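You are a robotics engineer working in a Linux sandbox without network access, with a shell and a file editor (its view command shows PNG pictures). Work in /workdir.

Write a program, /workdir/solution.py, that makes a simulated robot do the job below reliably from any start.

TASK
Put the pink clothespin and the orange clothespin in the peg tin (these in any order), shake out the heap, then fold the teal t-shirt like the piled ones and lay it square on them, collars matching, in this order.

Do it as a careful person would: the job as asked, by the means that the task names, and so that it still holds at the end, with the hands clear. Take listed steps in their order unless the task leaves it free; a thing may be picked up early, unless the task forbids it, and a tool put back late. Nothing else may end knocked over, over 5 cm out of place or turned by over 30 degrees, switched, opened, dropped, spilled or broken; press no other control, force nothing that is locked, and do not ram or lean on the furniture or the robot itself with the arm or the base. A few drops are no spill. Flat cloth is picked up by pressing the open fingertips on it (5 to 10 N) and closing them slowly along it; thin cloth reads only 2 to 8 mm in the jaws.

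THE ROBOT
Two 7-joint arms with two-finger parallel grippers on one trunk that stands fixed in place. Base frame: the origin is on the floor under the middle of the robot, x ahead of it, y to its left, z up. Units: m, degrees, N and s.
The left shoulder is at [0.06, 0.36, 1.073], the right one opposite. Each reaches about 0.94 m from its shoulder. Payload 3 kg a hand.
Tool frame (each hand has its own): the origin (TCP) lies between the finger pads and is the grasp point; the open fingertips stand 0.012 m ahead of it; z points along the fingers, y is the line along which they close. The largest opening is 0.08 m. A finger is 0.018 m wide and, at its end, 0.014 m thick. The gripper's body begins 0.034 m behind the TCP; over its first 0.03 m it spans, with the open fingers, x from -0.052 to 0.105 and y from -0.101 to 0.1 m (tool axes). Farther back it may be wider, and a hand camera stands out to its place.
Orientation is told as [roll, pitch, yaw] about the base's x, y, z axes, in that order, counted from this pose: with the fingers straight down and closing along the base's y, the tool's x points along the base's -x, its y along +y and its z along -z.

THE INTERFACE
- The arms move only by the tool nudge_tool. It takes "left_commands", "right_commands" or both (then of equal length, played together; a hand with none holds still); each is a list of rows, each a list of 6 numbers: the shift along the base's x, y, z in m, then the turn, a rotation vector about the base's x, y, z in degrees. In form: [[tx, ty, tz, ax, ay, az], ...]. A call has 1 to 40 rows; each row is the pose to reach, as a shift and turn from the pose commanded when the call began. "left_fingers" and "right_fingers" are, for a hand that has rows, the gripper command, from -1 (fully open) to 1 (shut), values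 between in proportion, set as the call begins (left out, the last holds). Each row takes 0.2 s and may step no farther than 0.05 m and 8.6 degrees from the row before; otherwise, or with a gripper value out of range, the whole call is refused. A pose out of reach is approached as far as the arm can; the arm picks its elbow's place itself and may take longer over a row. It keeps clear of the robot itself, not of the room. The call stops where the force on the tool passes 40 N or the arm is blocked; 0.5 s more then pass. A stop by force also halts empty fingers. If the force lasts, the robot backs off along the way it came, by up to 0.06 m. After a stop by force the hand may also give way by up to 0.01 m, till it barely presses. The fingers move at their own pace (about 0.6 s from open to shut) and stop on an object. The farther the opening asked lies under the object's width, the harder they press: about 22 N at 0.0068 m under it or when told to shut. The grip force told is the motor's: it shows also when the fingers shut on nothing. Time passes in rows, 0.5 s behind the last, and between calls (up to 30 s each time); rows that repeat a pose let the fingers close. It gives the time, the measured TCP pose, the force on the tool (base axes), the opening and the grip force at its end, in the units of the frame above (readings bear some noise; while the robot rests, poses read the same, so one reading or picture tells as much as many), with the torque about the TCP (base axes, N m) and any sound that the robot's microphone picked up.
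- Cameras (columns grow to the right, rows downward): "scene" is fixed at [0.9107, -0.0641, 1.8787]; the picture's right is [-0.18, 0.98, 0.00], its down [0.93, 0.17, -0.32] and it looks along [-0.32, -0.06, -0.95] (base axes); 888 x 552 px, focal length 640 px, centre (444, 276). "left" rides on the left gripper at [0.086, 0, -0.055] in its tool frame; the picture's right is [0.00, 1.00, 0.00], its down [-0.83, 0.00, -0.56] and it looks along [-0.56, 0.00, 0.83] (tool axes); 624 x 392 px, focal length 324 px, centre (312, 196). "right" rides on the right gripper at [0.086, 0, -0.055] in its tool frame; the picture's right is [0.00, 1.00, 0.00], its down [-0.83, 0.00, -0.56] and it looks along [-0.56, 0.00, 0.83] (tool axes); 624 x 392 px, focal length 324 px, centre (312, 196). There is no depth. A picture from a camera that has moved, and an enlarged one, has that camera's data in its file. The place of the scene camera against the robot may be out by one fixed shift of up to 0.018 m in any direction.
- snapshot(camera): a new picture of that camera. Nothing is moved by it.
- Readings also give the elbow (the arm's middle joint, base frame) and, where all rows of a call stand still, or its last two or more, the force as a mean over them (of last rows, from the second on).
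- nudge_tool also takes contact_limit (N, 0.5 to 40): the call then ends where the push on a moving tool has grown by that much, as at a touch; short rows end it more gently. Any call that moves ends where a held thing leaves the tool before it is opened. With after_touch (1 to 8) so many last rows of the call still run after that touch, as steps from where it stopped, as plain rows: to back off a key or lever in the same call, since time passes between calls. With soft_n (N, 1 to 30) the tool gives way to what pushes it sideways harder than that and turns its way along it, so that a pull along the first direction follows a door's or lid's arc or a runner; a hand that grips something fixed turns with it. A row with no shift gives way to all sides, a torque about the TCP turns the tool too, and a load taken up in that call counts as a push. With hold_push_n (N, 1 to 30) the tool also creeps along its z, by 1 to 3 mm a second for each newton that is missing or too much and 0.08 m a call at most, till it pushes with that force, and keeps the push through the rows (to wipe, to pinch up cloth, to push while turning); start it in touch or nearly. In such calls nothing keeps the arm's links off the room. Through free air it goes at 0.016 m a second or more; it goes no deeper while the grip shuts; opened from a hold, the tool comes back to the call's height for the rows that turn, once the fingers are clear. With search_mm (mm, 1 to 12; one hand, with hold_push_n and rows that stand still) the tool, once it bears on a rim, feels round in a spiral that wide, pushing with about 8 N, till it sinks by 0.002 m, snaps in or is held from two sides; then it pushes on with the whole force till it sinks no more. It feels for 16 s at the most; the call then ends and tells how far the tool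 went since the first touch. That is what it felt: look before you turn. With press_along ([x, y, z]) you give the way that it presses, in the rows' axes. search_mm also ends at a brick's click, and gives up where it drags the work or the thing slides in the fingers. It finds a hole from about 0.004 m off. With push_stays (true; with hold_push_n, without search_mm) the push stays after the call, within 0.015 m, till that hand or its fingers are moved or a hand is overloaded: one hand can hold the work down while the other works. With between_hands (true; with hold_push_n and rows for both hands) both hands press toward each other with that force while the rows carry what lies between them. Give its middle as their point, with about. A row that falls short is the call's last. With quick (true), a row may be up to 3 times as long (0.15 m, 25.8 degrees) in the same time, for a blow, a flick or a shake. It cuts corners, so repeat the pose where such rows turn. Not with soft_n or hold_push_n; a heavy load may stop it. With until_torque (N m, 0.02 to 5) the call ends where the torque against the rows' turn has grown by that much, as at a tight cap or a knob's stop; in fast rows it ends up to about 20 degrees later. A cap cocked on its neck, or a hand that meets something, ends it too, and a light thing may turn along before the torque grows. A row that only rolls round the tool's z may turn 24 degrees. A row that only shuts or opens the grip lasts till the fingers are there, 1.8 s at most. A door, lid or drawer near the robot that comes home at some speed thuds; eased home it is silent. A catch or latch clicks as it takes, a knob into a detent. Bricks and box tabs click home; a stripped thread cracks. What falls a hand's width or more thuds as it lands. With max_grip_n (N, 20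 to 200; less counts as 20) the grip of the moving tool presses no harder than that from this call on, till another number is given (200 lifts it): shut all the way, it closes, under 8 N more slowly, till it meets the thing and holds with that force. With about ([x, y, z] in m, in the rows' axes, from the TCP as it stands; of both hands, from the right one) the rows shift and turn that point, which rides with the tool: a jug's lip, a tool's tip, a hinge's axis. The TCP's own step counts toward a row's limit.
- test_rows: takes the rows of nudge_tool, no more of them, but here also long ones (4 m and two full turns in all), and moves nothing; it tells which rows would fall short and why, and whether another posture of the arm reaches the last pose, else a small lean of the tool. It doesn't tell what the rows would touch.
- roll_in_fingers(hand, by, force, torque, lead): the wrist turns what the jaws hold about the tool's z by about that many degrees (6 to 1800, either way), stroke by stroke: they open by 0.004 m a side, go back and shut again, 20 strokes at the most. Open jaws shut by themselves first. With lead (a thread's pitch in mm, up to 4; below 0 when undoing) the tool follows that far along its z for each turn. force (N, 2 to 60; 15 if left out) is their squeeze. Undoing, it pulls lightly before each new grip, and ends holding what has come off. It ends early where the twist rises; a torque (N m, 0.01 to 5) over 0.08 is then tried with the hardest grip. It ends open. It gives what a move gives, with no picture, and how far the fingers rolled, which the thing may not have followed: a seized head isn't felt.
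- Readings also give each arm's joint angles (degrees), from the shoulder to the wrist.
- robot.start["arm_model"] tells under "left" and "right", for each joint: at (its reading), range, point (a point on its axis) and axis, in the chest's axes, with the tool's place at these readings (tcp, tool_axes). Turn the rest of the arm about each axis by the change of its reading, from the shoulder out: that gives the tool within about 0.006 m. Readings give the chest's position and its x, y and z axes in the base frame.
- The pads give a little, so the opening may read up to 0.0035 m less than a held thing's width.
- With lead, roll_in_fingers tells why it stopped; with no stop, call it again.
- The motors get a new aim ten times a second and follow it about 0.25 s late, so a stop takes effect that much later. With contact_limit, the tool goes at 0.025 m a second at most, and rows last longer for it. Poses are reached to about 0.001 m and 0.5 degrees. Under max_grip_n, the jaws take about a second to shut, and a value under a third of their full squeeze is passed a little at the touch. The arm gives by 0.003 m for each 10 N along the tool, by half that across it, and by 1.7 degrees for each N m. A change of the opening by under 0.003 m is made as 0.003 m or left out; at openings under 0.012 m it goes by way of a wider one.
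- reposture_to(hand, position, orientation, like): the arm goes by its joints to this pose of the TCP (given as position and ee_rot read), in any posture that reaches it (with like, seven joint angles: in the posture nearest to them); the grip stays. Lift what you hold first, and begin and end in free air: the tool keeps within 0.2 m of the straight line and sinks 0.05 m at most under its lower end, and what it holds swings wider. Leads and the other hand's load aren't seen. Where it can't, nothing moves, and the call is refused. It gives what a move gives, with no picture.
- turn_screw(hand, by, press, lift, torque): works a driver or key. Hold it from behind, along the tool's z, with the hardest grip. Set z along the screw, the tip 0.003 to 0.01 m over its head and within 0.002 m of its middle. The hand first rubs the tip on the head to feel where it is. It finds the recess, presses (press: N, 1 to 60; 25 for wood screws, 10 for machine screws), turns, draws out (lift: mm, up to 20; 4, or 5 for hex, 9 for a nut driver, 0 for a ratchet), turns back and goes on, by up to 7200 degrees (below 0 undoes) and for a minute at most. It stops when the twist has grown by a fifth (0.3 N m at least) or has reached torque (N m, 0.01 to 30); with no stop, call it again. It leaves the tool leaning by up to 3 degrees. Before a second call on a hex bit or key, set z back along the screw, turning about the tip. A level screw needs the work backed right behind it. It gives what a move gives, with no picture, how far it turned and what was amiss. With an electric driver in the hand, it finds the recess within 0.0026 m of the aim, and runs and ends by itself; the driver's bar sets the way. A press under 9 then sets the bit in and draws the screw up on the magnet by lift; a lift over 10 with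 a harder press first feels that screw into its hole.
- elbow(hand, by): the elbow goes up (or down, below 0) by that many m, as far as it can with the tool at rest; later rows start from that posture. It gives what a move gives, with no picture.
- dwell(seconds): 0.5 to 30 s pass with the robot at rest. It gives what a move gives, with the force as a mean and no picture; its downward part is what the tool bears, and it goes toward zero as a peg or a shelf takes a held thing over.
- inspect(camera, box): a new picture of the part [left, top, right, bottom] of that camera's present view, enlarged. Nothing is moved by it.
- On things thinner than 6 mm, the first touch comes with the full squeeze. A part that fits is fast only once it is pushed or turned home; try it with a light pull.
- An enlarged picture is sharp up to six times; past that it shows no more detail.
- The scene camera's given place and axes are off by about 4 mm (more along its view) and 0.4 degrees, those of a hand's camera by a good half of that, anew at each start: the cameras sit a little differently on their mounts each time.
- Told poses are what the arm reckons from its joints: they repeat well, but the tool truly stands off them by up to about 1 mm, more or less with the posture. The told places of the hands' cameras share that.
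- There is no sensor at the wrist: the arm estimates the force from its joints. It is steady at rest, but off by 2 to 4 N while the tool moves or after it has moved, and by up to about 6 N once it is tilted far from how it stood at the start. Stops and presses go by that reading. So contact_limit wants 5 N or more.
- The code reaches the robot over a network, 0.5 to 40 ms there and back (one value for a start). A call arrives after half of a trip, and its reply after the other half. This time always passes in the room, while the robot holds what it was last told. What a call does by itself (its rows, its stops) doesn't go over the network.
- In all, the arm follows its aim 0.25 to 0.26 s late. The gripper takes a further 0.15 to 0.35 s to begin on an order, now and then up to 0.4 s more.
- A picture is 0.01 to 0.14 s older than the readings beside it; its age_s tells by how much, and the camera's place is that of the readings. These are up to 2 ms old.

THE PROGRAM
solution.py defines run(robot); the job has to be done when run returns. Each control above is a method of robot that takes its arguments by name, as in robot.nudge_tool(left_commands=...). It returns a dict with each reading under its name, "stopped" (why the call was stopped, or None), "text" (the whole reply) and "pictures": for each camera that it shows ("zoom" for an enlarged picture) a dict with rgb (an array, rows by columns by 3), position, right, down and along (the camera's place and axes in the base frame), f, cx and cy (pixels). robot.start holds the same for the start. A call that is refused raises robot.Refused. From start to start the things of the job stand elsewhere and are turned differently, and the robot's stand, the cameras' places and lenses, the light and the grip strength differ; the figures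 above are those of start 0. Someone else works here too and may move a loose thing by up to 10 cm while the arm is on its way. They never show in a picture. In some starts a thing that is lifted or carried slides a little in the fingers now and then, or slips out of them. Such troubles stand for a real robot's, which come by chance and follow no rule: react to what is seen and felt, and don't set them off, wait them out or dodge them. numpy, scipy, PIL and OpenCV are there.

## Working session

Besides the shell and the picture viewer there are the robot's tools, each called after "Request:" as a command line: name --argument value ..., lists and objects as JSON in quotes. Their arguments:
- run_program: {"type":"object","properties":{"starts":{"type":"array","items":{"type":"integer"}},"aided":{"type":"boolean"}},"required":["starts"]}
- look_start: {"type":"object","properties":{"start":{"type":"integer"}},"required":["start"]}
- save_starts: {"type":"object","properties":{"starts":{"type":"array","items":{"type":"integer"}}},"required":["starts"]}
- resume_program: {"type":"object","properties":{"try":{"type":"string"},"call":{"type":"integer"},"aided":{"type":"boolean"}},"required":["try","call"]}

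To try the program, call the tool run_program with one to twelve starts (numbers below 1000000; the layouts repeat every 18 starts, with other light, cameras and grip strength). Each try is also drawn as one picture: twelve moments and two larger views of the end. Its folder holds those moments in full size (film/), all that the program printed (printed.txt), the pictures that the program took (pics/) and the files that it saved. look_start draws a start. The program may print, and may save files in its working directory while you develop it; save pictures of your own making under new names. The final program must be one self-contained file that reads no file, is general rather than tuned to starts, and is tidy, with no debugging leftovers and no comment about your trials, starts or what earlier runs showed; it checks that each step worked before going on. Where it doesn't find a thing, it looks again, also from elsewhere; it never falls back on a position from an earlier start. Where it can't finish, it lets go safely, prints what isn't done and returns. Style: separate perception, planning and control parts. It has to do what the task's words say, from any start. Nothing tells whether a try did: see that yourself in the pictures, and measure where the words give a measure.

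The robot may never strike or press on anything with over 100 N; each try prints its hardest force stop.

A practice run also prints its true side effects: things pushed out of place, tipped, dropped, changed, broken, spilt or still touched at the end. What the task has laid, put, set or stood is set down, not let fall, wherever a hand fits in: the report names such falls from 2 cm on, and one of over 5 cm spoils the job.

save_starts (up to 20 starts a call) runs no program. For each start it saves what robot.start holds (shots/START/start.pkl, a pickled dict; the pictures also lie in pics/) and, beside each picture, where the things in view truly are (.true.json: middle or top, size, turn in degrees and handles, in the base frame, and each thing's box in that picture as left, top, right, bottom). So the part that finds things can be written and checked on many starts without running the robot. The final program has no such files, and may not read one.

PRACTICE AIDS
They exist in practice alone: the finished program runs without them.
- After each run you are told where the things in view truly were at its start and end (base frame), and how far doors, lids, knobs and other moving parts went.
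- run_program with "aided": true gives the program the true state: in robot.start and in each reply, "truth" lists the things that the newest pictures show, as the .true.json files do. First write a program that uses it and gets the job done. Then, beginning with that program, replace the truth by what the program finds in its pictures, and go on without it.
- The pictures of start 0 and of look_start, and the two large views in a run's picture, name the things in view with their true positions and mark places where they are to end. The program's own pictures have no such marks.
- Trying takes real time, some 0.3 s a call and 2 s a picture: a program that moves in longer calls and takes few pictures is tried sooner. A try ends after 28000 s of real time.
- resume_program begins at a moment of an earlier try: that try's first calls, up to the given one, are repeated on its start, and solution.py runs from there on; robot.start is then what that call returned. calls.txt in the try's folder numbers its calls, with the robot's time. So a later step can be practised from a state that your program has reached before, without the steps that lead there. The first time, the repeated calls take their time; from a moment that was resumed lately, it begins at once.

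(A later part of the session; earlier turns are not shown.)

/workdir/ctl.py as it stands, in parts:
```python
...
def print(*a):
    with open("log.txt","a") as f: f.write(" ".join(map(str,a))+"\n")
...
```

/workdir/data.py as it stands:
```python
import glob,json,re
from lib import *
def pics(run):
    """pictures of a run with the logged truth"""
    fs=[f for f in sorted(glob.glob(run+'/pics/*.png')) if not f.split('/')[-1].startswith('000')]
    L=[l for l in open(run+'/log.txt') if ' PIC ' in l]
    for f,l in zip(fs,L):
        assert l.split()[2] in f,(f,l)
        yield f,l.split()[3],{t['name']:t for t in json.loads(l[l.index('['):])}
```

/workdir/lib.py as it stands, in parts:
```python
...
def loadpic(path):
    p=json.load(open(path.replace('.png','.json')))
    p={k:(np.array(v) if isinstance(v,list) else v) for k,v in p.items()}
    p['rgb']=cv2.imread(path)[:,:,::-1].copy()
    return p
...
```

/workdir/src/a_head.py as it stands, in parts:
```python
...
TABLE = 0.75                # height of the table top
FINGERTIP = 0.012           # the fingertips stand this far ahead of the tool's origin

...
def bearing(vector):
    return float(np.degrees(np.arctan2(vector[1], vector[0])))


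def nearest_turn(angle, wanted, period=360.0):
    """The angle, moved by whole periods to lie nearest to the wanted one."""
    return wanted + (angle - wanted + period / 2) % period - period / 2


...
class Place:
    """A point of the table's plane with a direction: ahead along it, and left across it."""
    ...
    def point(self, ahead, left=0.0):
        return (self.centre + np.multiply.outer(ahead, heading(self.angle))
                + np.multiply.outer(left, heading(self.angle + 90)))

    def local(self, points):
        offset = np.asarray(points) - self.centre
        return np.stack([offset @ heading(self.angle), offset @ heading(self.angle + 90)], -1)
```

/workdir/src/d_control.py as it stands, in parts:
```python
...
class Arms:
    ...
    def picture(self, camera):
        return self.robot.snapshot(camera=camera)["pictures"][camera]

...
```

```bash
cd /workdir/src && cat > b_see.py <<'E'
# ---------------------------------------------------------------------------------------------
# Perception
# ---------------------------------------------------------------------------------------------

CELL = 0.002
CORNER = np.array([0.36, -0.80])
GRID = np.stack(np.meshgrid(np.arange(CORNER[0], 1.20, CELL), np.arange(CORNER[1], 0.56, CELL), indexing="ij"), -1)
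TABLE_FROM, TABLE_TO = np.array([0.54, -0.62]), np.array([1.35, 0.43])
ON_TABLE = np.all((GRID > TABLE_FROM) & (GRID < TABLE_TO), -1)


def project(picture, points):
    offset = np.asarray(points) - np.array(picture["position"])
    depth = np.maximum(offset @ np.array(picture["along"]), 1e-6)
    return (picture["cx"] + picture["f"] * (offset @ np.array(picture["right"])) / depth,
            picture["cy"] + picture["f"] * (offset @ np.array(picture["down"])) / depth)


class View:
    """A picture laid onto a level plane, its colours told against those of the table's wood."""

    def __init__(self, picture, height, wood=(0.0, 0.0)):
        column, row = project(picture, np.dstack([GRID, np.full(GRID.shape[:2], height)]))
        rows, columns = picture["rgb"].shape[:2]
        self.seen = (column > 1) & (column < columns - 1) & (row > 1) & (row < picture.get("last_row", rows - 1))
        flat = cv2.remap(np.ascontiguousarray(picture["rgb"]), np.clip(column - 0.5, -9, 9999).astype(np.float32),
                         np.clip(row - 0.5, -9, 9999).astype(np.float32), cv2.INTER_LINEAR)
        red, green, blue = np.moveaxis(np.log(cv2.GaussianBlur(flat.astype(np.float32), (0, 0), 0.7) + 4), -1, 0)
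        self.red, self.blue, self.light = red - green - wood[0], blue - green - wood[1], green
        self.table = self.seen & ON_TABLE
        bare = self.table & (abs(self.red) < 0.1) & (abs(self.blue) < 0.1)
        if bare.any():
            self.light = green - np.median(green[bare])

    def cloth(self):
        return self.seen & (self.red < -0.55)

    def tin(self):
        return self.table & (self.blue < -0.38) & (self.red < 0.12) & (self.red > -0.4)

    def pile(self):
        return self.seen & (self.light > 0.4) & (self.red + self.blue < -0.09) & (abs(self.red + 0.27) < 0.17) \
            & (self.blue > -0.2)

    def pin(self, colour):
        if colour == "pink":
            return self.table & (self.red + self.blue > 0.2) & (self.red > -0.2)
        return self.table & (self.red - self.blue > 0.08) & (self.red > -0.12) & (self.light + self.red > 0.25)


def wood_colour(picture):
    """The colour in which this camera shows the table, from a picture of the mostly bare top."""
    view = View(picture, TABLE)
    red, blue = view.red[view.table], view.blue[view.table]
    wood = (red > np.percentile(red, 50)) & (red < np.percentile(red, 95))
    return float(np.median(red[wood])), float(np.median(blue[wood]))


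def disc(radius):
    size = 2 * int(round(radius / CELL)) + 1
    return cv2.getStructuringElement(cv2.MORPH_ELLIPSE, (size, size))


def blobs(mask, least_area, bridge=0.0, trim=0.0):
    """The filled pieces of a mask, largest first."""
    mask = cv2.morphologyEx(mask.astype(np.uint8), cv2.MORPH_CLOSE, disc(bridge))
    mask = cv2.morphologyEx(ndimage.binary_fill_holes(mask).astype(np.uint8), cv2.MORPH_OPEN, disc(trim))
    _, labels, stats, _ = cv2.connectedComponentsWithStats(mask)
    areas = stats[1:, cv2.CC_STAT_AREA] * CELL ** 2
    return [labels == index + 1 for index in np.argsort(-areas) if areas[index] >= least_area]


def wholly_seen(mask, view):
    return not (cv2.dilate(mask.astype(np.uint8), disc(0.004)).astype(bool) & ~view.seen).any()


def sample(image, points):
    """The values of a gridded image at points of the plane."""
    return ndimage.map_coordinates(image, np.moveaxis((points - CORNER) / CELL, -1, 0), order=1, mode="nearest")


def signed_distance(mask):
    """The distance from the mask's outline, positive inside."""
    inside = mask.astype(np.uint8)
    depth = cv2.distanceTransform(inside, cv2.DIST_L2, 5) - cv2.distanceTransform(1 - inside, cv2.DIST_L2, 5)
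    return (depth - 0.5 * np.sign(depth)) * CELL


@dataclass
class Box(Place):
    """A rectangle about a place, its length running ahead."""
    length: float
    width: float


def box_around(mask, angle=None):
    """The rectangle round a mask, the smallest one unless its angle is given."""
    points = GRID[mask]
    if angle is None:
        _, (first, second), angle = cv2.minAreaRect((1000 * points).astype(np.float32))
        angle = nearest_turn(angle if first >= second else angle + 90, 0, 180)
    frame = Place(points.mean(0), angle)
    low, high = np.percentile(frame.local(points), [0.1, 99.9], axis=0)
    return Box(frame.point(*(low + high) / 2), angle, *(high - low + CELL / 2))


def find_pin(view, colour):
    for mask in blobs(view.pin(colour), 0.0004, bridge=0.004, trim=0.002):
        axis = np.linalg.eigh(np.cov(GRID[mask].T))[1][:, 1]
        pin = box_around(mask, nearest_turn(bearing(axis), 0, 180))
        if 0.06 < pin.length < 0.105 and 0.009 < pin.width < 0.04 and wholly_seen(mask, view):
            return pin
    return None


def find_tin(view):
    for mask in blobs(view.tin(), 0.008, bridge=0.008, trim=0.014):
        tin = box_around(mask)
        if 0.11 < tin.length < 0.18 and 0.09 < tin.width < 0.16 and wholly_seen(mask, view):
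            return tin
    return None


def find_pile(view):
    """The top garment of the pile, ahead being towards its collar."""
    for mask in blobs(view.pile(), 0.06, bridge=0.006, trim=0.008):
        pile = box_around(mask)
        if not (0.3 < pile.length < 0.45 and 0.22 < pile.width < 0.35 and wholly_seen(mask, view)):
            continue
        ahead = pile.local(GRID[mask])[:, 0]
        if (ahead > pile.length / 2 - 0.025).sum() > (ahead < 0.025 - pile.length / 2).sum():
            pile.angle = nearest_turn(pile.angle + 180, 0)
        return pile
    return None


E
cd /workdir && cat > t.py <<'E'
import sys,time
from data import *
exec(open('src/a_head.py').read()+open('src/b_see.py').read())
import collections
E=collections.defaultdict(list)
for run in sorted(glob.glob('runs/017_*')):
    D=list(pics(run)); wood={}
    for k,(f,w,T) in enumerate(D):
        p=loadpic(f); cam=f.split('_')[-1][:-4]
        if cam!='scene': p['last_row']=280
        if cam not in wood: wood[cam]=wood_colour(p)
        v=View(p,0.758,wood[cam])
        def rec(name,r,t,key='centre',per=180):
            if r is None: E[name,k].append(None if t else 'no'); return
            if not t: E[name,k].append('FALSE'); print('false',f,name,r); return
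            e=np.r_[(r.centre-t[key][:2])*1000,nearest_turn(r.angle-t['yaw']-(0 if name=='tin' else 90),0,per),r.length*1000,r.width*1000]
            E[name,k].append(e)
            if np.abs(e[:3]).max()>8 and cam!='scene': print(f,name,e.round(),t[key])
        for c in ('pink','orange'): rec(c,find_pin(v,c),T.get(c+' clothespin'))
        rec('tin',find_tin(View(p,0.783,wood[cam])),T.get('peg tin inside'),'top')
        rec('pile',find_pile(View(p,0.787,wood[cam])),T.get('folded beige t-shirt'),per=360)
for k in sorted(E):
    a=np.array([e for e in E[k] if isinstance(e,np.ndarray)]); miss=sum(e is None for e in E[k])
    if len(a): print(k,len(a),'miss',miss,a.mean(0).round(1),a.std(0).round(1))
E
python3 t.py
```

```text
false runs/017_start0/pics/002_scene.png pile Box(centre=array([ 0.76299377, -0.39164678]), angle=3.0393996238708496, length=np.float64(0.35288980713606), width=np.float64(0.276778156206347))
runs/017_start0/pics/007_left.png tin [-10.  -2.   0. 128. 123.] [0.658, 0.321, 0.754]
runs/017_start0/pics/025_left.png tin [-12.  -4.  -1. 136. 127.] [0.658, 0.321, 0.754]
runs/017_start0/pics/042_left.png tin [-14.  -1. -90. 130. 128.] [0.658, 0.321, 0.754]
runs/017_start0/pics/044_right.png orange [ 9.  2.  0. 67. 17.] [0.78, -0.57, 0.758]
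runs/017_start0/pics/061_left.png tin [ -9.  -5.  -1. 136. 120.] [0.658, 0.321, 0.754]
runs/017_start0/pics/078_left.png tin [-13.  -1.   0. 128. 127.] [0.658, 0.321, 0.754]
runs/017_start0/pics/080_right.png pile [-16.  -1.   1. 339. 276.] [0.765, -0.398, 0.779]
runs/017_start0/pics/081_left.png tin [ -4. -13.  -0. 155. 116.] [0.658, 0.321, 0.754]
runs/017_start0/pics/091_left.png tin [ -4. -13.   2. 154. 117.] [0.658, 0.321, 0.754]
runs/017_start0/pics/100_right.png pile [-15.   1.   0. 339. 275.] [0.765, -0.401, 0.779]
runs/017_start1/pics/004_right.png orange [ 9. -6. -1. 69. 17.] [0.757, -0.592, 0.758]
runs/017_start1/pics/007_left.png orange [-64. 919. -69.  72.  23.] [0.757, -0.592, 0.758]
runs/017_start1/pics/042_left.png pink [ 9. -2.  0. 79. 17.] [0.63, 0.318, 0.762]
runs/017_start1/pics/042_left.png orange [-60. 919. -73.  72.  20.] [0.757, -0.592, 0.758]
runs/017_start1/pics/061_left.png orange [10. -6.  0. 67. 19.] [0.599, 0.161, 0.758]
runs/017_start1/pics/078_left.png pink [ 8. -3. -0. 80. 18.] [0.63, 0.318, 0.762]
runs/017_start1/pics/078_left.png orange [-25.  66.  30.  62.  37.] [0.633, 0.276, 0.762]
runs/017_start1/pics/081_right.png pile [-15.  -4.   1. 342. 277.] [0.765, -0.399, 0.779]
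runs/017_start1/pics/082_left.png orange [ -3. -37. -11. 103.  35.] [0.633, 0.276, 0.762]
runs/017_start1/pics/082_left.png tin [ -4. -12.   0. 144. 119.] [0.631, 0.297, 0.754]
runs/017_start1/pics/092_left.png orange [ -3. -38. -11. 103.  33.] [0.633, 0.276, 0.762]
runs/017_start1/pics/092_left.png tin [ -4. -12.  -1. 145. 117.] [0.631, 0.297, 0.754]
runs/017_start1/pics/101_right.png pile [-15.  -4.   1. 341. 276.] [0.763, -0.4, 0.779]
false runs/017_start13/pics/002_scene.png pile Box(centre=array([ 0.77010458, -0.41296495]), angle=3.3177809715270996, length=np.float64(0.3528530381544429), width=np.float64(0.276622877150101))
runs/017_start13/pics/003_left.png tin [ -9.  -1.  -0. 142. 112.] [0.657, 0.295, 0.754]
runs/017_start13/pics/007_left.png tin [ -9.   6.   1. 127. 119.] [0.657, 0.295, 0.754]
runs/017_start13/pics/025_left.png tin [-10.  -1.  -0. 141. 115.] [0.657, 0.295, 0.754]
runs/017_start13/pics/042_left.png orange [-73. 947. -35.  87.  17.] [0.763, -0.59, 0.758]
runs/017_start13/pics/042_left.png tin [-10.   4.  -0. 129. 119.] [0.657, 0.295, 0.754]
runs/017_start13/pics/061_left.png orange [ 91. 200. -27.  98.  27.] [0.602, 0.159, 0.758]
runs/017_start13/pics/061_left.png tin [-11.  -2.  -0. 141. 115.] [0.657, 0.295, 0.754]
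runs/017_start13/pics/078_left.png orange [  2.   4. -19.  77.  38.] [0.646, 0.278, 0.762]
runs/017_start13/pics/080_right.png pile [-16.  -1.  -0. 338. 271.] [0.765, -0.398, 0.779]
runs/017_start13/pics/081_left.png orange [ 3.  9. -2. 71. 18.] [0.646, 0.278, 0.762]
runs/017_start13/pics/081_left.png tin [ -9.  -5.   0. 155. 111.] [0.657, 0.295, 0.754]
runs/017_start13/pics/091_left.png orange [-18. -32.   2. 103.  20.] [0.646, 0.278, 0.762]
runs/017_start13/pics/091_left.png tin [-10.  -6.   0. 155. 110.] [0.657, 0.295, 0.754]
runs/017_start13/pics/100_right.png pile [-16.  -2.   1. 338. 272.] [0.765, -0.399, 0.779]
runs/017_start14/pics/006_right.png orange [10. -1.  0. 76. 17.] [0.76, -0.597, 0.758]
runs/017_start14/pics/023_right.png orange [ 9.  0.  1. 75. 19.] [0.76, -0.597, 0.758]
runs/017_start14/pics/025_left.png orange [-164. 1018.    2.   93.   19.] [0.76, -0.597, 0.758]
runs/017_start14/pics/042_left.png orange [-120.  924.   34.   61.   19.] [0.76, -0.597, 0.758]
runs/017_start14/pics/044_right.png orange [ 9.  1. -0. 71. 17.] [0.76, -0.597, 0.758]
runs/017_start14/pics/059_right.png orange [11. -1.  1. 69. 15.] [0.703, -0.592, 0.758]
runs/017_start14/pics/061_left.png orange [-63. 923.  36.  63.  28.] [0.703, -0.592, 0.758]
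runs/017_start14/pics/078_left.png tin [ -9.  -3.  -0. 138. 123.] [0.673, 0.291, 0.754]
runs/017_start14/pics/081_right.png orange [ 8. -3.  0. 75. 19.] [0.703, -0.592, 0.758]
runs/017_start14/pics/081_right.png pile [-10.  -2.   0. 340. 275.] [0.765, -0.399, 0.779]
runs/017_start14/pics/091_right.png orange [11. -2.  0. 69. 17.] [0.703, -0.592, 0.758]
runs/017_start14/pics/101_right.png orange [12. -3.  0. 67. 17.] [0.703, -0.594, 0.758]
runs/017_start14/pics/101_right.png pile [-11.  -2.   1. 339. 275.] [0.766, -0.403, 0.779]
false runs/017_start17/pics/002_scene.png pile Box(centre=array([ 0.7578641 , -0.40686732]), angle=3.674499750137329, length=np.float64(0.3536000678584855), width=np.float64(0.2785857350979989))
runs/017_start17/pics/004_right.png orange [13. -4. -1. 66. 17.] [0.771, -0.591, 0.758]
runs/017_start17/pics/006_right.png orange [10. -1.  0. 80. 20.] [0.771, -0.591, 0.758]
runs/017_start17/pics/007_left.png orange [-65. 900.  84.  69.   9.] [0.771, -0.591, 0.758]
runs/017_start17/pics/007_left.png tin [ -9.  -2.   1. 130. 120.] [0.642, 0.323, 0.754]
runs/017_start17/pics/023_right.png orange [11. -1. -0. 78. 20.] [0.771, -0.591, 0.758]
runs/017_start17/pics/025_left.png orange [-194. 1012.   14.   61.   21.] [0.771, -0.591, 0.758]
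runs/017_start17/pics/025_left.png tin [ -9.  -4.  -0. 137. 119.] [0.642, 0.323, 0.754]
runs/017_start17/pics/042_left.png tin [-11.  -1.   1. 129. 122.] [0.642, 0.323, 0.754]
runs/017_start17/pics/045_right.png orange [11. -1. -1. 74. 19.] [0.771, -0.591, 0.758]
runs/017_start17/pics/061_left.png tin [ -9.  -4.  -0. 137. 119.] [0.642, 0.323, 0.754]
runs/017_start17/pics/078_left.png tin [ -9.  -1.   0. 129. 120.] [0.642, 0.323, 0.754]
runs/017_start17/pics/081_right.png pile [-10.  -2.   0. 339. 275.] [0.765, -0.399, 0.779]
false runs/017_start2/pics/002_scene.png pile Box(centre=array([ 0.75792839, -0.39647476]), angle=2.9866371154785156, length=np.float64(0.35213263867521954), width=np.float64(0.27417057348772056))
runs/017_start2/pics/006_right.png orange [10. -0. -0. 67. 17.] [0.763, -0.578, 0.758]
runs/017_start2/pics/042_left.png pink [11.  2.  1. 81. 19.] [0.662, 0.342, 0.762]
runs/017_start2/pics/061_left.png pink [10.  5.  1. 83. 22.] [0.662, 0.342, 0.762]
runs/017_start2/pics/061_left.png orange [ 8. -1. -1. 76. 19.] [0.6, 0.16, 0.758]
runs/017_start2/pics/078_left.png pink [11.  2.  0. 80. 19.] [0.662, 0.342, 0.762]
runs/017_start2/pics/080_right.png pile [-14.  -1.   1. 339. 275.] [0.765, -0.399, 0.779]
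runs/017_start2/pics/081_left.png pink [ 7.  9.  1. 79. 29.] [0.662, 0.342, 0.762]
runs/017_start2/pics/081_left.png orange [-3. 16. -8. 88. 24.] [0.656, 0.3, 0.762]
runs/017_start2/pics/091_left.png pink [ 8.  9.  2. 81. 29.] [0.662, 0.342, 0.762]
runs/017_start2/pics/091_left.png orange [ -4.  17. -10.  88.  28.] [0.656, 0.3, 0.762]
runs/017_start2/pics/100_right.png pile [-14.  -1.   0. 340. 274.] [0.769, -0.397, 0.779]
false runs/017_start3/pics/002_scene.png pile Box(centre=array([ 0.76300777, -0.39053146]), angle=-178.11181163787842, length=np.float64(0.34119630486775127), width=np.float64(0.2746365729904254))
runs/017_start3/pics/004_right.png orange [12. -4.  1. 63. 15.] [0.747, -0.575, 0.758]
runs/017_start3/pics/006_right.png orange [13. -1.  0. 69. 17.] [0.747, -0.575, 0.758]
runs/017_start3/pics/023_right.png orange [15. -2. -0. 69. 17.] [0.747, -0.575, 0.758]
runs/017_start3/pics/025_left.png tin [-10.  -2.  88. 129. 127.] [0.659, 0.318, 0.754]
runs/017_start3/pics/036_left.png pink [120.  82.  -9. 103.  24.] [0.65, 0.338, 0.943]
runs/017_start3/pics/042_left.png orange [-85. 875.  84.  64.  30.] [0.747, -0.575, 0.758]
runs/017_start3/pics/044_right.png orange [12. -1. -0. 71. 17.] [0.747, -0.575, 0.758]
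runs/017_start3/pics/061_left.png tin [-10.  -2.  88. 127. 126.] [0.659, 0.318, 0.754]
runs/017_start3/pics/063_left.png pink [15. 12.  3. 80. 27.] [0.65, 0.338, 0.762]
runs/017_start3/pics/080_right.png pile [ -9.  -3.   1. 339. 274.] [0.765, -0.398, 0.779]
runs/017_start3/pics/081_left.png tin [ -5.  -8.  -0. 139. 129.] [0.659, 0.318, 0.754]
runs/017_start3/pics/100_right.png pile [-10.  -2.  -0. 337. 274.] [0.767, -0.397, 0.779]
false runs/017_start4/pics/002_scene.png pile Box(centre=array([ 0.75438012, -0.37132377]), angle=1.8676787614822388, length=np.float64(0.35695662714897836), width=np.float64(0.28278342149478475))
runs/017_start4/pics/003_left.png tin [-10.  -3.   1. 142. 117.] [0.682, 0.314, 0.754]
runs/017_start4/pics/006_right.png orange [12. -0.  0. 73. 17.] [0.74, -0.591, 0.758]
runs/017_start4/pics/007_left.png tin [-12.   1.   1. 129. 124.] [0.682, 0.314, 0.754]
runs/017_start4/pics/024_right.png orange [10. -0.  0. 73. 18.] [0.74, -0.591, 0.758]
runs/017_start4/pics/026_left.png tin [-11.  -2.   0. 137. 121.] [0.682, 0.314, 0.754]
runs/017_start4/pics/046_right.png orange [12. -0.  1. 69. 17.] [0.74, -0.591, 0.758]
runs/017_start4/pics/062_left.png tin [-11.  -2.   0. 137. 120.] [0.682, 0.314, 0.754]
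runs/017_start4/pics/079_left.png orange [16. 78. 13. 78. 40.] [0.677, 0.292, 0.762]
runs/017_start4/pics/082_right.png pile [ -9.  -2.   0. 338. 275.] [0.76, -0.366, 0.779]
runs/017_start4/pics/083_left.png tin [ -9. -10.  -0. 155. 114.] [0.682, 0.314, 0.754]
runs/017_start4/pics/093_left.png tin [ -9. -10.   0. 155. 113.] [0.682, 0.314, 0.754]
runs/017_start4/pics/101_right.png pile [ -9.  -1.   1. 340. 275.] [0.762, -0.363, 0.779]
false runs/017_start5/pics/002_scene.png pile Box(centre=array([ 0.76937524, -0.40414258]), angle=3.8140745162963867, length=np.float64(0.3549457919575982), width=np.float64(0.28071057614721884))
runs/017_start5/pics/006_right.png orange [ 9.  0.  1. 76. 21.] [0.772, -0.595, 0.758]
runs/017_start5/pics/023_right.png orange [ 9. -1. -1. 76. 20.] [0.772, -0.595, 0.758]
runs/017_start5/pics/025_left.png tin [ -9.   2.  -0. 129. 127.] [0.679, 0.298, 0.754]
runs/017_start5/pics/042_left.png tin [ -9.  -0.  -0. 129. 125.] [0.679, 0.298, 0.754]
runs/017_start5/pics/045_right.png orange [ 9.  1.  0. 72. 19.] [0.772, -0.595, 0.758]
runs/017_start5/pics/061_left.png orange [ 9. -2. -0. 67. 17.] [0.6, 0.16, 0.758]
runs/017_start5/pics/061_left.png tin [ -9.   1.  -1. 128. 126.] [0.679, 0.298, 0.754]
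runs/017_start5/pics/078_left.png pink [ 8.  1. -0. 79. 19.] [0.677, 0.318, 0.762]
runs/017_start5/pics/078_left.png tin [ -8.  -0.  -0. 129. 124.] [0.679, 0.298, 0.754]
runs/017_start5/pics/080_right.png pile [-11.  -2.   1. 340. 276.] [0.765, -0.399, 0.779]
runs/017_start5/pics/081_left.png orange [ -6.  13. -14.  91.  30.] [0.682, 0.276, 0.762]
runs/017_start5/pics/091_left.png orange [ -8.  12. -16.  90.  31.] [0.682, 0.276, 0.762]
runs/017_start5/pics/100_right.png pile [-10.  -1.   0. 341. 276.] [0.765, -0.399, 0.779]
false runs/017_start7/pics/002_scene.png pile Box(centre=array([ 0.76870028, -0.39018561]), angle=-177.58049058914185, length=np.float64(0.3505708164215754), width=np.float64(0.27618648450123684))
runs/017_start7/pics/003_left.png tin [ -8.  -1.  -2. 134. 123.] [0.639, 0.294, 0.754]
runs/017_start7/pics/007_left.png orange [-81. 804.   6.  99.  11.] [0.75, -0.579, 0.758]
runs/017_start7/pics/025_left.png tin [-10.  -1.  -1. 130. 125.] [0.639, 0.294, 0.754]
runs/017_start7/pics/042_left.png orange [-55. 902. -78. 101.  24.] [0.75, -0.579, 0.758]
runs/017_start7/pics/042_left.png tin [ -9.   0.  -1. 134. 120.] [0.639, 0.294, 0.754]
runs/017_start7/pics/061_left.png tin [-11.  -1.  -1. 130. 126.] [0.639, 0.294, 0.754]
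runs/017_start7/pics/072_left.png orange [-247.  984.    2.   83.   36.] [0.824, -0.567, 0.758]
runs/017_start7/pics/078_left.png orange [-129.  891.  -78.   99.   23.] [0.824, -0.567, 0.758]
runs/017_start7/pics/078_left.png tin [ -8.   0.  -0. 133. 120.] [0.639, 0.294, 0.754]
runs/017_start7/pics/081_right.png orange [10. -5. -1. 68. 17.] [0.824, -0.567, 0.758]
runs/017_start7/pics/081_right.png pile [-14.  -2.   1. 346. 277.] [0.762, -0.393, 0.779]
runs/017_start7/pics/082_left.png tin [ -6. -10.  -0. 142. 125.] [0.639, 0.294, 0.754]
runs/017_start7/pics/092_left.png tin [ -6.  -9.  -0. 142. 125.] [0.639, 0.294, 0.754]
false runs/017_start8/pics/002_scene.png pile Box(centre=array([ 0.7520082 , -0.38828258]), angle=3.224522590637207, length=np.float64(0.35392058878107524), width=np.float64(0.27805902551490325))
runs/017_start8/pics/043_left.png pink [11.  0.  1. 81. 23.] [0.686, 0.337, 0.762]
runs/017_start8/pics/043_left.png orange [-57. 970. -27.  85.  18.] [0.774, -0.589, 0.758]
runs/017_start8/pics/062_left.png pink [10.  3.  1. 84. 28.] [0.686, 0.337, 0.762]
runs/017_start8/pics/062_left.png orange [125. 225. -25. 100.  28.] [0.597, 0.16, 0.758]
runs/017_start8/pics/073_left.png orange [47. 78.  3. 97. 18.] [0.668, 0.299, 0.943]
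runs/017_start8/pics/079_left.png pink [11. -0.  1. 82. 24.] [0.686, 0.337, 0.762]
runs/017_start8/pics/079_left.png orange [15.  3. -5. 77. 35.] [0.668, 0.299, 0.762]
runs/017_start8/pics/082_right.png pile [-15.  -3.   1. 337. 274.] [0.759, -0.397, 0.779]
runs/017_start8/pics/083_left.png orange [ 7. 10. -2. 70. 19.] [0.668, 0.299, 0.762]
runs/017_start8/pics/083_left.png tin [ -6.  -9.  -1. 166. 111.] [0.678, 0.317, 0.754]
runs/017_start8/pics/093_left.png orange [ 7. 10. -3. 77. 20.] [0.668, 0.299, 0.762]
runs/017_start8/pics/093_left.png tin [ -6.  -9.  -1. 167. 111.] [0.678, 0.317, 0.754]
runs/017_start8/pics/102_right.png pile [-15.  -1.   0. 337. 273.] [0.759, -0.399, 0.779]
runs/017_start9/pics/077_left.png pink [ 9. -2. -1. 77. 18.] [0.648, 0.324, 0.762]
runs/017_start9/pics/079_right.png pile [-10.  -1.   1. 340. 275.] [0.753, -0.388, 0.779]
runs/017_start9/pics/080_left.png orange [ 24.  93.   4. 104.  29.] [0.642, 0.283, 0.762]
runs/017_start9/pics/080_left.png tin [ -1.  -9.  -2. 152. 112.] [0.646, 0.302, 0.754]
runs/017_start9/pics/090_left.png orange [ -2. -33.  -3. 101.  27.] [0.642, 0.283, 0.762]
runs/017_start9/pics/090_left.png tin [ -1.  -9.  -1. 152. 112.] [0.646, 0.302, 0.754]
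runs/017_start9/pics/099_right.png pile [-10.  -1.   1. 340. 275.] [0.755, -0.388, 0.779]
('orange', 0) 8 miss 4 [ 7.3 -3.6 -0.7 70.9 18. ] [7.7 9.3 1.1 4.1 1.8]
('orange', 2) 11 miss 1 [ 6.9 -2.2 -0.  74.  19.6] [3.4 2.2 0.7 5.5 2.5]
('orange', 3) 11 miss 1 [ 8.5 -0.4  0.3 74.6 18.4] [2.7 1.  0.8 4.  1.3]
('orange', 4) 3 miss 9 [-69.9 874.3   7.   79.8  14.3] [ 7.6 50.4 62.3 13.5  6. ]
('orange', 7) 10 miss 2 [ 8.4 -0.5  0.1 74.4 18.4] [2.9 1.1 0.8 3.3 1. ]
('orange', 8) 2 miss 10 [-179.  1014.6    7.9   77.1   20. ] [14.6  3.   5.7 15.6  1. ]
('orange', 11) 6 miss 6 [-74.9 922.9 -15.8  78.2  21.1] [22.5 30.3 57.9 14.1  4.6]
('orange', 12) 11 miss 1 [ 8.5 -0.3 -0.  70.7 17.4] [2.2 1.1 0.6 3.8 0.9]
('orange', 14) 2 miss 10 [ 8.7  1.2  0.9 72.6 17. ] [2.5 2.2 0.1 4.  2. ]
('orange', 15) 10 miss 2 [ 19.1 132.8  -2.   77.7  21.7] [ 49.5 276.9  16.   11.5   4. ]
('orange', 16) 5 miss 7 [ 6.4 -0.2 -0.2 70.7 18.6] [1.2 1.6 1.  3.8 0.8]
('orange', 17) 2 miss 10 [-100.   531.2    2.8   90.2   26.7] [146.6 453.    0.6   7.1   9.1]
('orange', 18) 5 miss 7 [-24.1 208.5 -11.6  78.4  34.7] [ 54.4 342.5  37.2  11.9   6.3]
('orange', 19) 3 miss 9 [ 7.7 -3.   0.3 72.4 18.4] [2.1 2.1 0.7 3.1 0.8]
('orange', 20) 6 miss 6 [ 3.5 17.3 -5.6 88.  26. ] [10.1 38.2  6.1 13.6  6. ]
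('orange', 21) 1 miss 10 [11.  -2.3  0.1 69.1 17.3] [0. 0. 0. 0. 0.]
('orange', 22) 6 miss 5 [ -4.5 -10.7  -6.8  93.8  26.6] [ 7.5 23.8  6.   9.5  5. ]
('orange', 23) 1 miss 10 [11.9 -3.1  0.1 67.  17.4] [0. 0. 0. 0. 0.]
('pile', 19) 12 miss 0 [-12.3  -2.    0.8 339.8 275. ] [2.6 1.  0.4 2.2 1.6]
('pile', 23) 10 miss 1 [-12.5  -1.3   0.5 339.2 274.5] [2.6 1.2 0.5 1.4 1.3]
('pink', 0) 12 miss 0 [ 3.2 -1.2  0.5 80.8 28.8] [7.2 9.3 0.7 2.3 3.3]
('pink', 2) 12 miss 0 [ 1.8  0.3 -1.1 83.8 29.4] [2.3 1.4 0.4 1.2 1.3]
('pink', 3) 12 miss 0 [ 2.1 -0.1  0.  83.7 23.5] [2.2 0.7 0.4 1.1 1. ]
('pink', 5) 12 miss 0 [ 2.5 -0.1 -0.2 84.8 23. ] [2.1 0.7 0.4 1.4 0.9]
('pink', 7) 1 miss 11 [ 3.8  1.  -0.7 87.1 24.1] [0. 0. 0. 0. 0.]
('pink', 8) 11 miss 1 [ 1.5 -1.  -0.7 84.  24.2] [2.  2.  0.3 1.  0.9]
('pink', 9) 11 miss 1 [ 1.4 -0.1  0.1 84.  21.3] [2.  1.8 0.4 1.2 0.6]
('pink', 10) 1 miss 11 [120.4  82.   -9.1 103.1  23.5] [0. 0. 0. 0. 0.]
('pink', 11) 11 miss 1 [ 7.  -0.1  0.1 80.8 19.1] [2.6 1.8 0.8 1.1 1.5]
('pink', 14) 1 miss 11 [ 3.4  1.2 -0.3 86.4 24.1] [0. 0. 0. 0. 0.]
('pink', 15) 11 miss 1 [ 6.5  2.5  0.5 81.6 21.7] [2.4 1.9 0.8 1.4 2.9]
('pink', 16) 1 miss 11 [15.3 12.5  2.7 79.6 27.1] [0. 0. 0. 0. 0.]
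('pink', 17) 11 miss 1 [ 4.4  1.2  0.1 80.3 19.5] [2.  2.3 0.3 0.8 0.8]
('pink', 18) 11 miss 1 [ 7.2 -0.6 -0.1 80.5 19.6] [2.6 1.9 0.9 1.6 1.5]
('pink', 19) 1 miss 11 [ 3.8  1.7 -2.8 84.2 32.5] [0. 0. 0. 0. 0.]
('pink', 20) 11 miss 1 [ 3.7  4.6  1.1 79.7 27.5] [2.6 2.7 0.5 0.9 2.4]
('pink', 22) 11 miss 0 [ 3.7  4.8  1.1 80.  27.5] [2.9 2.9 0.4 1.1 2.4]
('tin', 0) 12 miss 0 [ 2.800e+00 -3.700e+00 -1.000e-01  1.463e+02  1.238e+02] [6.2 8.7 0.7 5.  3.4]
('tin', 1) 12 miss 0 [ -6.5  -2.7  -0.  137.9 118.3] [2.3 2.3 0.9 5.9 3.2]
('tin', 4) 12 miss 0 [ -7.    0.5   0.  131.1 120.6] [2.4 2.4 1.1 3.2 2.2]
('tin', 8) 12 miss 0 [ -8.2  -2.    6.9 135.  122.3] [ 2.7  2.  24.6  5.7  3.8]
('tin', 10) 12 miss 0 [ -2.8  -0.3  -0.3 131.6 114.9] [1.9 1.9 0.7 1.7 1.3]
('tin', 11) 10 miss 2 [ -8.1   0.2  -9.1 130.7 122.4] [ 2.7  2.1 26.9  3.1  2.8]
('tin', 15) 12 miss 0 [ -8.1  -2.3   6.7 134.5 121.6] [ 2.3  2.  24.6  6.   3.8]
('tin', 17) 12 miss 0 [-2.900e+00 -1.000e-01 -5.000e-01  1.315e+02  1.147e+02] [1.9 2.  0.8 1.8 1.3]
('tin', 18) 9 miss 3 [ -7.5  -0.4  -0.5 131.  122.8] [2.5 1.6 1.  3.5 2.4]
('tin', 20) 11 miss 1 [ -5.   -8.2  -0.5 150.3 119.1] [2.6 3.1 0.6 7.7 6.9]
('tin', 22) 11 miss 0 [ -5.1  -8.1  -0.5 150.4 118.5] [2.6 2.9 1.  7.7 6.7]
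```

```bash
cd /workdir && python3 - <<'E'
s=open('src/b_see.py').read()
a=s.index('class View:'); b=s.index('def wood_colour')
s=s[:a]+'''class View:
    """A picture laid onto a level plane, its colours told against those of the table's wood."""

    def __init__(self, picture, height):
        column, row = project(picture, np.dstack([GRID, np.full(GRID.shape[:2], height)]))
        rows, columns = picture["rgb"].shape[:2]
        self.seen = (column > 1) & (column < columns - 1) & (row > 1) & (row < picture.get("last_row", rows - 1))
        flat = cv2.remap(np.ascontiguousarray(picture["rgb"]), np.clip(column - 0.5, -9, 9999).astype(np.float32),
                         np.clip(row - 0.5, -9, 9999).astype(np.float32), cv2.INTER_LINEAR)
        red, green, blue = np.moveaxis(np.log(cv2.GaussianBlur(flat.astype(np.float32), (0, 0), 0.7) + 4), -1, 0)
        wood = picture.get("wood", (0.0, 0.0))
        self.red, self.blue, self.light = red - green - wood[0], blue - green - wood[1], green
        self.table = self.seen & ON_TABLE
        bare = self.table & (abs(self.red) < 0.1) & (abs(self.blue) < 0.1)
        if bare.any():
            self.light = green - np.median(green[bare])

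    def cloth(self):
        return self.seen & (self.red < -0.55)

    def yellow(self):
        return self.table & (self.blue < -0.38) & (self.red < 0.12) & (self.red > -0.4)

    def beige(self):
        return (self.seen & (self.light > 0.35) & (self.red + self.blue < -0.09) & (abs(self.red + 0.27) < 0.17)
                & (self.blue > -0.2))

    def pink(self):
        return self.table & (self.red + self.blue > 0.2) & (self.red > -0.2)

    def orange(self):
        warmth = self.red - self.blue
        lit = (warmth > 0.08) & (self.red > -0.12) & (self.light + self.red > 0.25)
        shaded = (warmth > 0.35) & (self.red > 0.08)
        return self.table & (lit | shaded)


'''+s[b:]
a=s.index('def find_pin')
s=s[:a]+'''def footprints(picture, colour, foot, top, least_area, bridge, trim):
    """The outlines of upright things of a colour that are in full view.

    What a thing covers both in the plane of its foot and in that of its top leaves its sides out.
    """
    lower, upper = View(picture, foot), View(picture, top)
    below = sum(blobs(colour(lower), least_area, bridge, trim), np.zeros_like(ON_TABLE))
    for mask in blobs(colour(upper), least_area, bridge, trim):
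        if wholly_seen(mask, upper) and (mask & below).sum() * CELL ** 2 > least_area / 2:
            yield mask & below


def find_pin(picture, colour):
    for mask in footprints(picture, colour, TABLE + 0.004, TABLE + 0.014, 0.0004, 0.004, 0.002):
        axis = np.linalg.eigh(np.cov(GRID[mask].T))[1][:, 1]
        pin = box_around(mask, nearest_turn(bearing(axis), 0, 180))
        if 0.055 < pin.length < 0.095 and 0.009 < pin.width < 0.03:
            return pin
    return None


def find_tin(picture):
    for mask in footprints(picture, View.yellow, TABLE + 0.003, TIN_RIM, 0.008, 0.008, 0.014):
        tin = box_around(mask)
        if 0.11 < tin.length < 0.16 and 0.09 < tin.width < 0.135:
            return tin
    return None


def find_pile(picture):
    """The top garment of the pile, ahead being towards its collar."""
    for mask in footprints(picture, View.beige, PILE_TOP - 0.01, PILE_TOP, 0.06, 0.006, 0.004):
        pile = box_around(mask)
        if not (0.3 < pile.length < 0.45 and 0.22 < pile.width < 0.35):
            continue
        ahead, left = pile.local(GRID[mask]).T
        corners = ahead[(abs(ahead) > pile.length / 2 - 0.03) & (abs(left) > pile.width / 2 - 0.05)]
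        if (corners > 0).sum() > (corners < 0).sum():
            pile.angle = nearest_turn(pile.angle + 180, 0)
        return pile
    return None


'''
open('src/b_see.py','w').write(s)
s=open('src/a_head.py').read()
s=s.replace("FINGERTIP =","PILE_TOP = TABLE + 0.039\nTIN_RIM = TABLE + 0.035\nFINGERTIP =")
open('src/a_head.py','w').write(s)
s=open('t.py').read()
s=s.replace("        v=View(p,0.758,wood[cam])\n","        p['wood']=wood[cam]\n").replace("find_pin(v,c)","find_pin(p,getattr(View,c))").replace("find_tin(View(p,0.783,wood[cam]))","find_tin(p)").replace("find_pile(View(p,0.787,wood[cam]))","find_pile(p)")
s=s.replace(">8 and cam!='scene'",">20 and cam!='scene'").replace("print('false',f,name,r); ","").replace("if len(a): print","if len(a)>5: print")
s='import numpy; numpy.set_printoptions(suppress=True)\n'+s
open('t.py','w').write(s)
E
python3 t.py
```

```text
runs/017_start0/pics/007_left.png orange [-185.  915.   82.   74.   23.] [0.78, -0.57, 0.758]
runs/017_start0/pics/025_left.png orange [-184.  907.   81.   63.   12.] [0.78, -0.57, 0.758]
runs/017_start0/pics/078_left.png orange [-189.  906.   83.   87.   25.] [0.78, -0.57, 0.758]
runs/017_start0/pics/091_left.png orange [230. 756. -29.  78.  19.] [0.327, -1.059, 0.008]
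runs/017_start1/pics/007_left.png orange [-66. 919. -74.  68.  17.] [0.757, -0.592, 0.758]
runs/017_start1/pics/042_left.png orange [-188.  898.  -85.   81.   11.] [0.757, -0.592, 0.758]
runs/017_start1/pics/078_left.png orange [-63.  28.  89.  92.  16.] [0.633, 0.276, 0.762]
runs/017_start13/pics/007_left.png orange [-166.  921.   55.   91.   20.] [0.763, -0.59, 0.758]
runs/017_start13/pics/091_left.png orange [ -69. -544.   74.   90.   13.] [0.646, 0.278, 0.762]
runs/017_start14/pics/061_left.png orange [-130. 1012.   11.   73.   28.] [0.703, -0.592, 0.758]
runs/017_start14/pics/082_left.png orange [-92. 848. -61.  87.  24.] [0.703, -0.592, 0.758]
runs/017_start14/pics/092_left.png orange [-92. 851. -63.  89.  24.] [0.703, -0.592, 0.758]
runs/017_start17/pics/003_left.png orange [-76. 903.  83.  93.  15.] [0.771, -0.591, 0.758]
runs/017_start17/pics/007_left.png orange [-192.  927.   85.   94.   12.] [0.771, -0.591, 0.758]
runs/017_start3/pics/091_left.png orange [ -99. -577.   22.   81.   10.] [0.667, 0.298, 0.762]
runs/017_start4/pics/026_left.png orange [-171. 1010.   10.   61.   26.] [0.74, -0.591, 0.758]
runs/017_start5/pics/081_left.png orange [-66.   5.  87.  87.  17.] [0.682, 0.276, 0.762]
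runs/017_start5/pics/091_left.png orange [-67.   3.  87.  79.  15.] [0.682, 0.276, 0.762]
runs/017_start8/pics/003_left.png orange [-38. 893.  64.  78.  17.] [0.774, -0.589, 0.758]
runs/017_start8/pics/007_left.png orange [-149.  938.   58.   78.   13.] [0.774, -0.589, 0.758]
runs/017_start8/pics/043_left.png orange [-150.  937.   58.   78.   13.] [0.774, -0.589, 0.758]
runs/017_start8/pics/079_left.png orange [-44.  49.  90.  78.  13.] [0.668, 0.299, 0.762]
runs/017_start9/pics/007_left.png orange [-189.  900.   76.   87.   15.] [0.775, -0.579, 0.758]
runs/017_start9/pics/080_left.png orange [20. 92.  5. 92. 19.] [0.642, 0.283, 0.762]
runs/017_start9/pics/090_left.png orange [21. 93.  4. 95. 22.] [0.642, 0.283, 0.762]
('orange', 0) 11 miss 1 [ 4.2 -0.4  0.5 72.8 22.2] [7.5 8.5 2.1 2.5 1.5]
('orange', 2) 10 miss 2 [ 1.2  2.3  0.2 77.9 24.8] [2.4 1.7 0.4 0.9 1.6]
('orange', 3) 11 miss 1 [ 0.9 -0.6  0.1 78.9 19.5] [2.2 1.1 0.4 1.5 1. ]
('orange', 4) 6 miss 6 [-157.9  919.8   47.    82.    16.5] [43.6 11.5 55.2  9.4  3.8]
('orange', 7) 10 miss 2 [ 0.7 -0.1  0.1 78.8 19.7] [2.5 1.3 0.4 1.3 1.8]
('orange', 12) 11 miss 1 [ 0.5 -0.6 -0.3 76.8 18.3] [2.  0.9 0.9 1.9 1.6]
('orange', 15) 10 miss 2 [-12.4 100.3   0.9  77.4  20.3] [ 39.1 303.8   3.4   2.    2.8]
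('orange', 16) 7 miss 5 [-2.  -0.7  0.1 70.5 18.6] [3.2 1.8 0.5 5.7 0.7]
('orange', 22) 6 miss 5 [-12.9  97.   15.9  85.4  17. ] [115.3 559.1  53.3   6.2   4.9]
('pile', 19) 12 miss 0 [-12.5  -2.    0.8 337.6 273.8] [2.7 0.9 0.5 2.4 1.7]
('pile', 23) 10 miss 1 [-12.8  -1.6   0.8 336.8 273.4] [2.6 1.5 0.7 1.2 1.4]
('pink', 0) 11 miss 1 [ 3.6 -2.   0.3 79.4 24.9] [7.3 8.8 0.5 2.6 1.9]
('pink', 2) 12 miss 0 [ 1.1  1.4 -0.1 80.1 25.5] [2.1 1.5 0.5 1.3 1. ]
('pink', 3) 12 miss 0 [ 0.9 -0.   0.1 79.4 22.7] [2.2 0.7 0.5 1.1 0.9]
('pink', 5) 12 miss 0 [ 0.4 -0.1 -0.1 79.  22.2] [1.8 0.9 0.5 1.7 0.7]
('pink', 8) 11 miss 1 [ 0.5 -0.3 -0.3 79.3 21.2] [2.  1.9 0.4 1.3 0.8]
('pink', 9) 11 miss 1 [-0.1 -0.1 -0.  77.9 20.9] [1.8 1.7 0.4 0.9 0.5]
('pink', 11) 11 miss 1 [ 5.6 -0.2  0.1 74.4 17.1] [2.7 1.8 0.6 1.3 0.9]
('pink', 15) 11 miss 1 [ 5.1  1.8 -0.1 75.5 18.3] [2.3 1.9 0.6 1.7 1.2]
('pink', 17) 11 miss 1 [ 3.3  0.8  0.2 75.5 17.7] [1.8 2.2 0.5 1.  0.8]
('pink', 18) 11 miss 1 [ 6.  -0.6 -0.1 74.1 17.4] [2.5 1.9 0.7 1.2 1. ]
('pink', 20) 11 miss 1 [ 3.   3.4  0.2 76.3 19.9] [2.7 2.7 0.4 1.4 1.2]
('pink', 22) 11 miss 0 [ 2.9  3.5  0.3 76.  20. ] [2.9 2.8 0.3 1.3 1.2]
('tin', 0) 12 miss 0 [  2.1   0.9  -0.4 136.8 118. ] [6.3 9.  1.  1.2 1.8]
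('tin', 1) 12 miss 0 [ -3.1  -0.6  -0.2 132.  110.4] [2.4 2.4 0.9 3.4 1.4]
('tin', 4) 12 miss 0 [ -2.9  -0.3  -0.1 128.6 109.6] [2.6 1.8 1.2 1.5 2.2]
('tin', 8) 12 miss 0 [ -3.4  -1.   -0.5 130.4 110.1] [2.8 1.9 0.9 2.7 3. ]
('tin', 10) 12 miss 0 [ -1.6  -0.1  -0.2 130.3 109.9] [2.  1.8 0.5 1.6 1. ]
('tin', 11) 10 miss 2 [ -3.2  -0.5   0.1 128.5 109.4] [2.7 1.7 0.7 1.7 2.8]
('tin', 15) 12 miss 0 [ -3.5  -1.2  -0.6 129.9 109.5] [2.4 1.8 0.7 2.8 2.8]
('tin', 17) 12 miss 0 [ -1.9  -0.3  -0.5 130.4 110.1] [2.  1.8 0.8 1.6 1.2]
('tin', 18) 8 miss 4 [ -3.2  -1.   -0.1 128.9 110.7] [3.4 1.6 0.5 1.9 3.1]
('tin', 20) 10 miss 2 [ -1.3  -1.5  -0.5 133.2 112.7] [2.2 3.1 0.5 4.8 2.2]
('tin', 22) 11 miss 0 [ -1.8  -1.   -0.8 133.5 111.6] [2.4 2.9 1.4 4.8 1.4]
```

```bash
cd /workdir && cat > t2.py <<'E'
import numpy; numpy.set_printoptions(suppress=True)
from data import *
exec(open('src/a_head.py').read()+open('src/b_see.py').read())
good=[];bad=[]
for run in sorted(glob.glob('runs/017_*')):
    D=list(pics(run)); wood={}
    for k,(f,w,T) in enumerate(D):
        p=loadpic(f); cam=f.split('_')[-1][:-4]
        if cam!='scene': p['last_row']=280
        if cam not in wood: wood[cam]=wood_colour(p)
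        p['wood']=wood[cam]; t=T.get('orange clothespin'); found=False
        v=View(p,0.764)
        for mask in footprints(p, View.orange, TABLE + 0.004, TABLE + 0.014, 0.0004, 0.004, 0.002):
            axis = np.linalg.eigh(np.cov(GRID[mask].T))[1][:, 1]
            pin = box_around(mask, nearest_turn(bearing(axis), 0, 180))
            ok=t and np.linalg.norm(pin.centre-t['centre'][:2])<0.02
            ring=cv2.dilate(mask.astype(np.uint8),disc(0.014)).astype(bool)&~cv2.dilate(mask.astype(np.uint8),disc(0.006)).astype(bool)
            feat=[np.percentile((v.light+v.red)[mask],70),np.median(v.red[mask]),np.median((v.red-v.blue)[mask]),v.yellow()[ring].mean(),v.orange()[ring].mean()]
            if ok and t['centre'][1]<0.2:
                found=True
                if not(0.055 < pin.length < 0.095 and 0.009 < pin.width < 0.03): print('size',f,pin)
                good.append(feat)
            elif not ok and 0.055 < pin.length < 0.095 and 0.009 < pin.width < 0.03: bad.append(feat)
        if k in(2,3,12) and not found: print('miss',f,t['centre'])
        if k in (11,18,20) and not find_tin(p): print('tin',f)
print(np.percentile(good,[0,10,50,100],axis=0).round(2)); b=np.array(bad); print(b[b[:,3]<0.1].round(2))
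E
python3 t2.py
```

```text
size runs/017_start0/pics/004_right.png Box(centre=array([ 0.78094551, -0.56293104]), angle=0.44164678547110725, length=np.float64(0.07907356145586084), width=np.float64(0.03125998217856838))
size runs/017_start0/pics/044_right.png Box(centre=array([ 0.77965866, -0.5661647 ]), angle=-5.227844123597151, length=np.float64(0.07792011719003078), width=np.float64(0.031292283491444924))
size runs/017_start0/pics/080_right.png Box(centre=array([ 0.78094702, -0.56291759]), angle=0.33424480653926025, length=np.float64(0.07903262454684754), width=np.float64(0.031206350374794325))
miss runs/017_start13/pics/006_right.png [0.763, -0.59, 0.758]
tin runs/017_start13/pics/078_left.png
tin runs/017_start13/pics/081_left.png
tin runs/017_start17/pics/082_left.png
size runs/017_start3/pics/002_scene.png Box(centre=array([ 0.75379448, -0.5625136 ]), angle=2.868702483653607, length=np.float64(0.08106600496555802), width=np.float64(0.031467483562802684))
size runs/017_start3/pics/004_right.png Box(centre=array([ 0.75217841, -0.57079212]), angle=-4.619725669914601, length=np.float64(0.0817107899439741), width=np.float64(0.03634348687622635))
tin runs/017_start3/pics/042_left.png
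size runs/017_start3/pics/063_left.png Box(centre=array([0.58186157, 0.16286155]), angle=-0.8950742914776697, length=np.float64(0.03682195748999706), width=np.float64(0.019206942365838087))
tin runs/017_start3/pics/078_left.png
tin runs/017_start4/pics/044_left.png
tin runs/017_start4/pics/079_left.png
tin runs/017_start5/pics/078_left.png
size runs/017_start7/pics/081_right.png Box(centre=array([ 0.82252608, -0.56446305]), angle=9.79561745589271, length=np.float64(0.07864271806491552), width=np.float64(0.03023139464148648))
[[ 0.02 -0.    0.14  0.    0.  ]
 [ 0.45  0.1   0.33  0.    0.  ]
 [ 0.6   0.17  0.49  0.    0.  ]
 [ 0.76  0.33  0.94  0.    0.05]]
[[ 0.25  0.23  0.81  0.01  0.09]
 [-1.5   0.35  0.51  0.    0.03]
 [ 0.52  0.17  0.46  0.    0.  ]
 [-1.43  0.18  0.62  0.    0.01]
 [ 0.51 -0.06  0.12  0.    0.05]
 [ 0.59 -0.06  0.1   0.    0.03]
 [-1.7   0.34  0.46  0.    0.04]
 [ 0.67 -0.06  0.1   0.    0.03]
 [-1.7   0.22  0.5   0.    0.02]]
```

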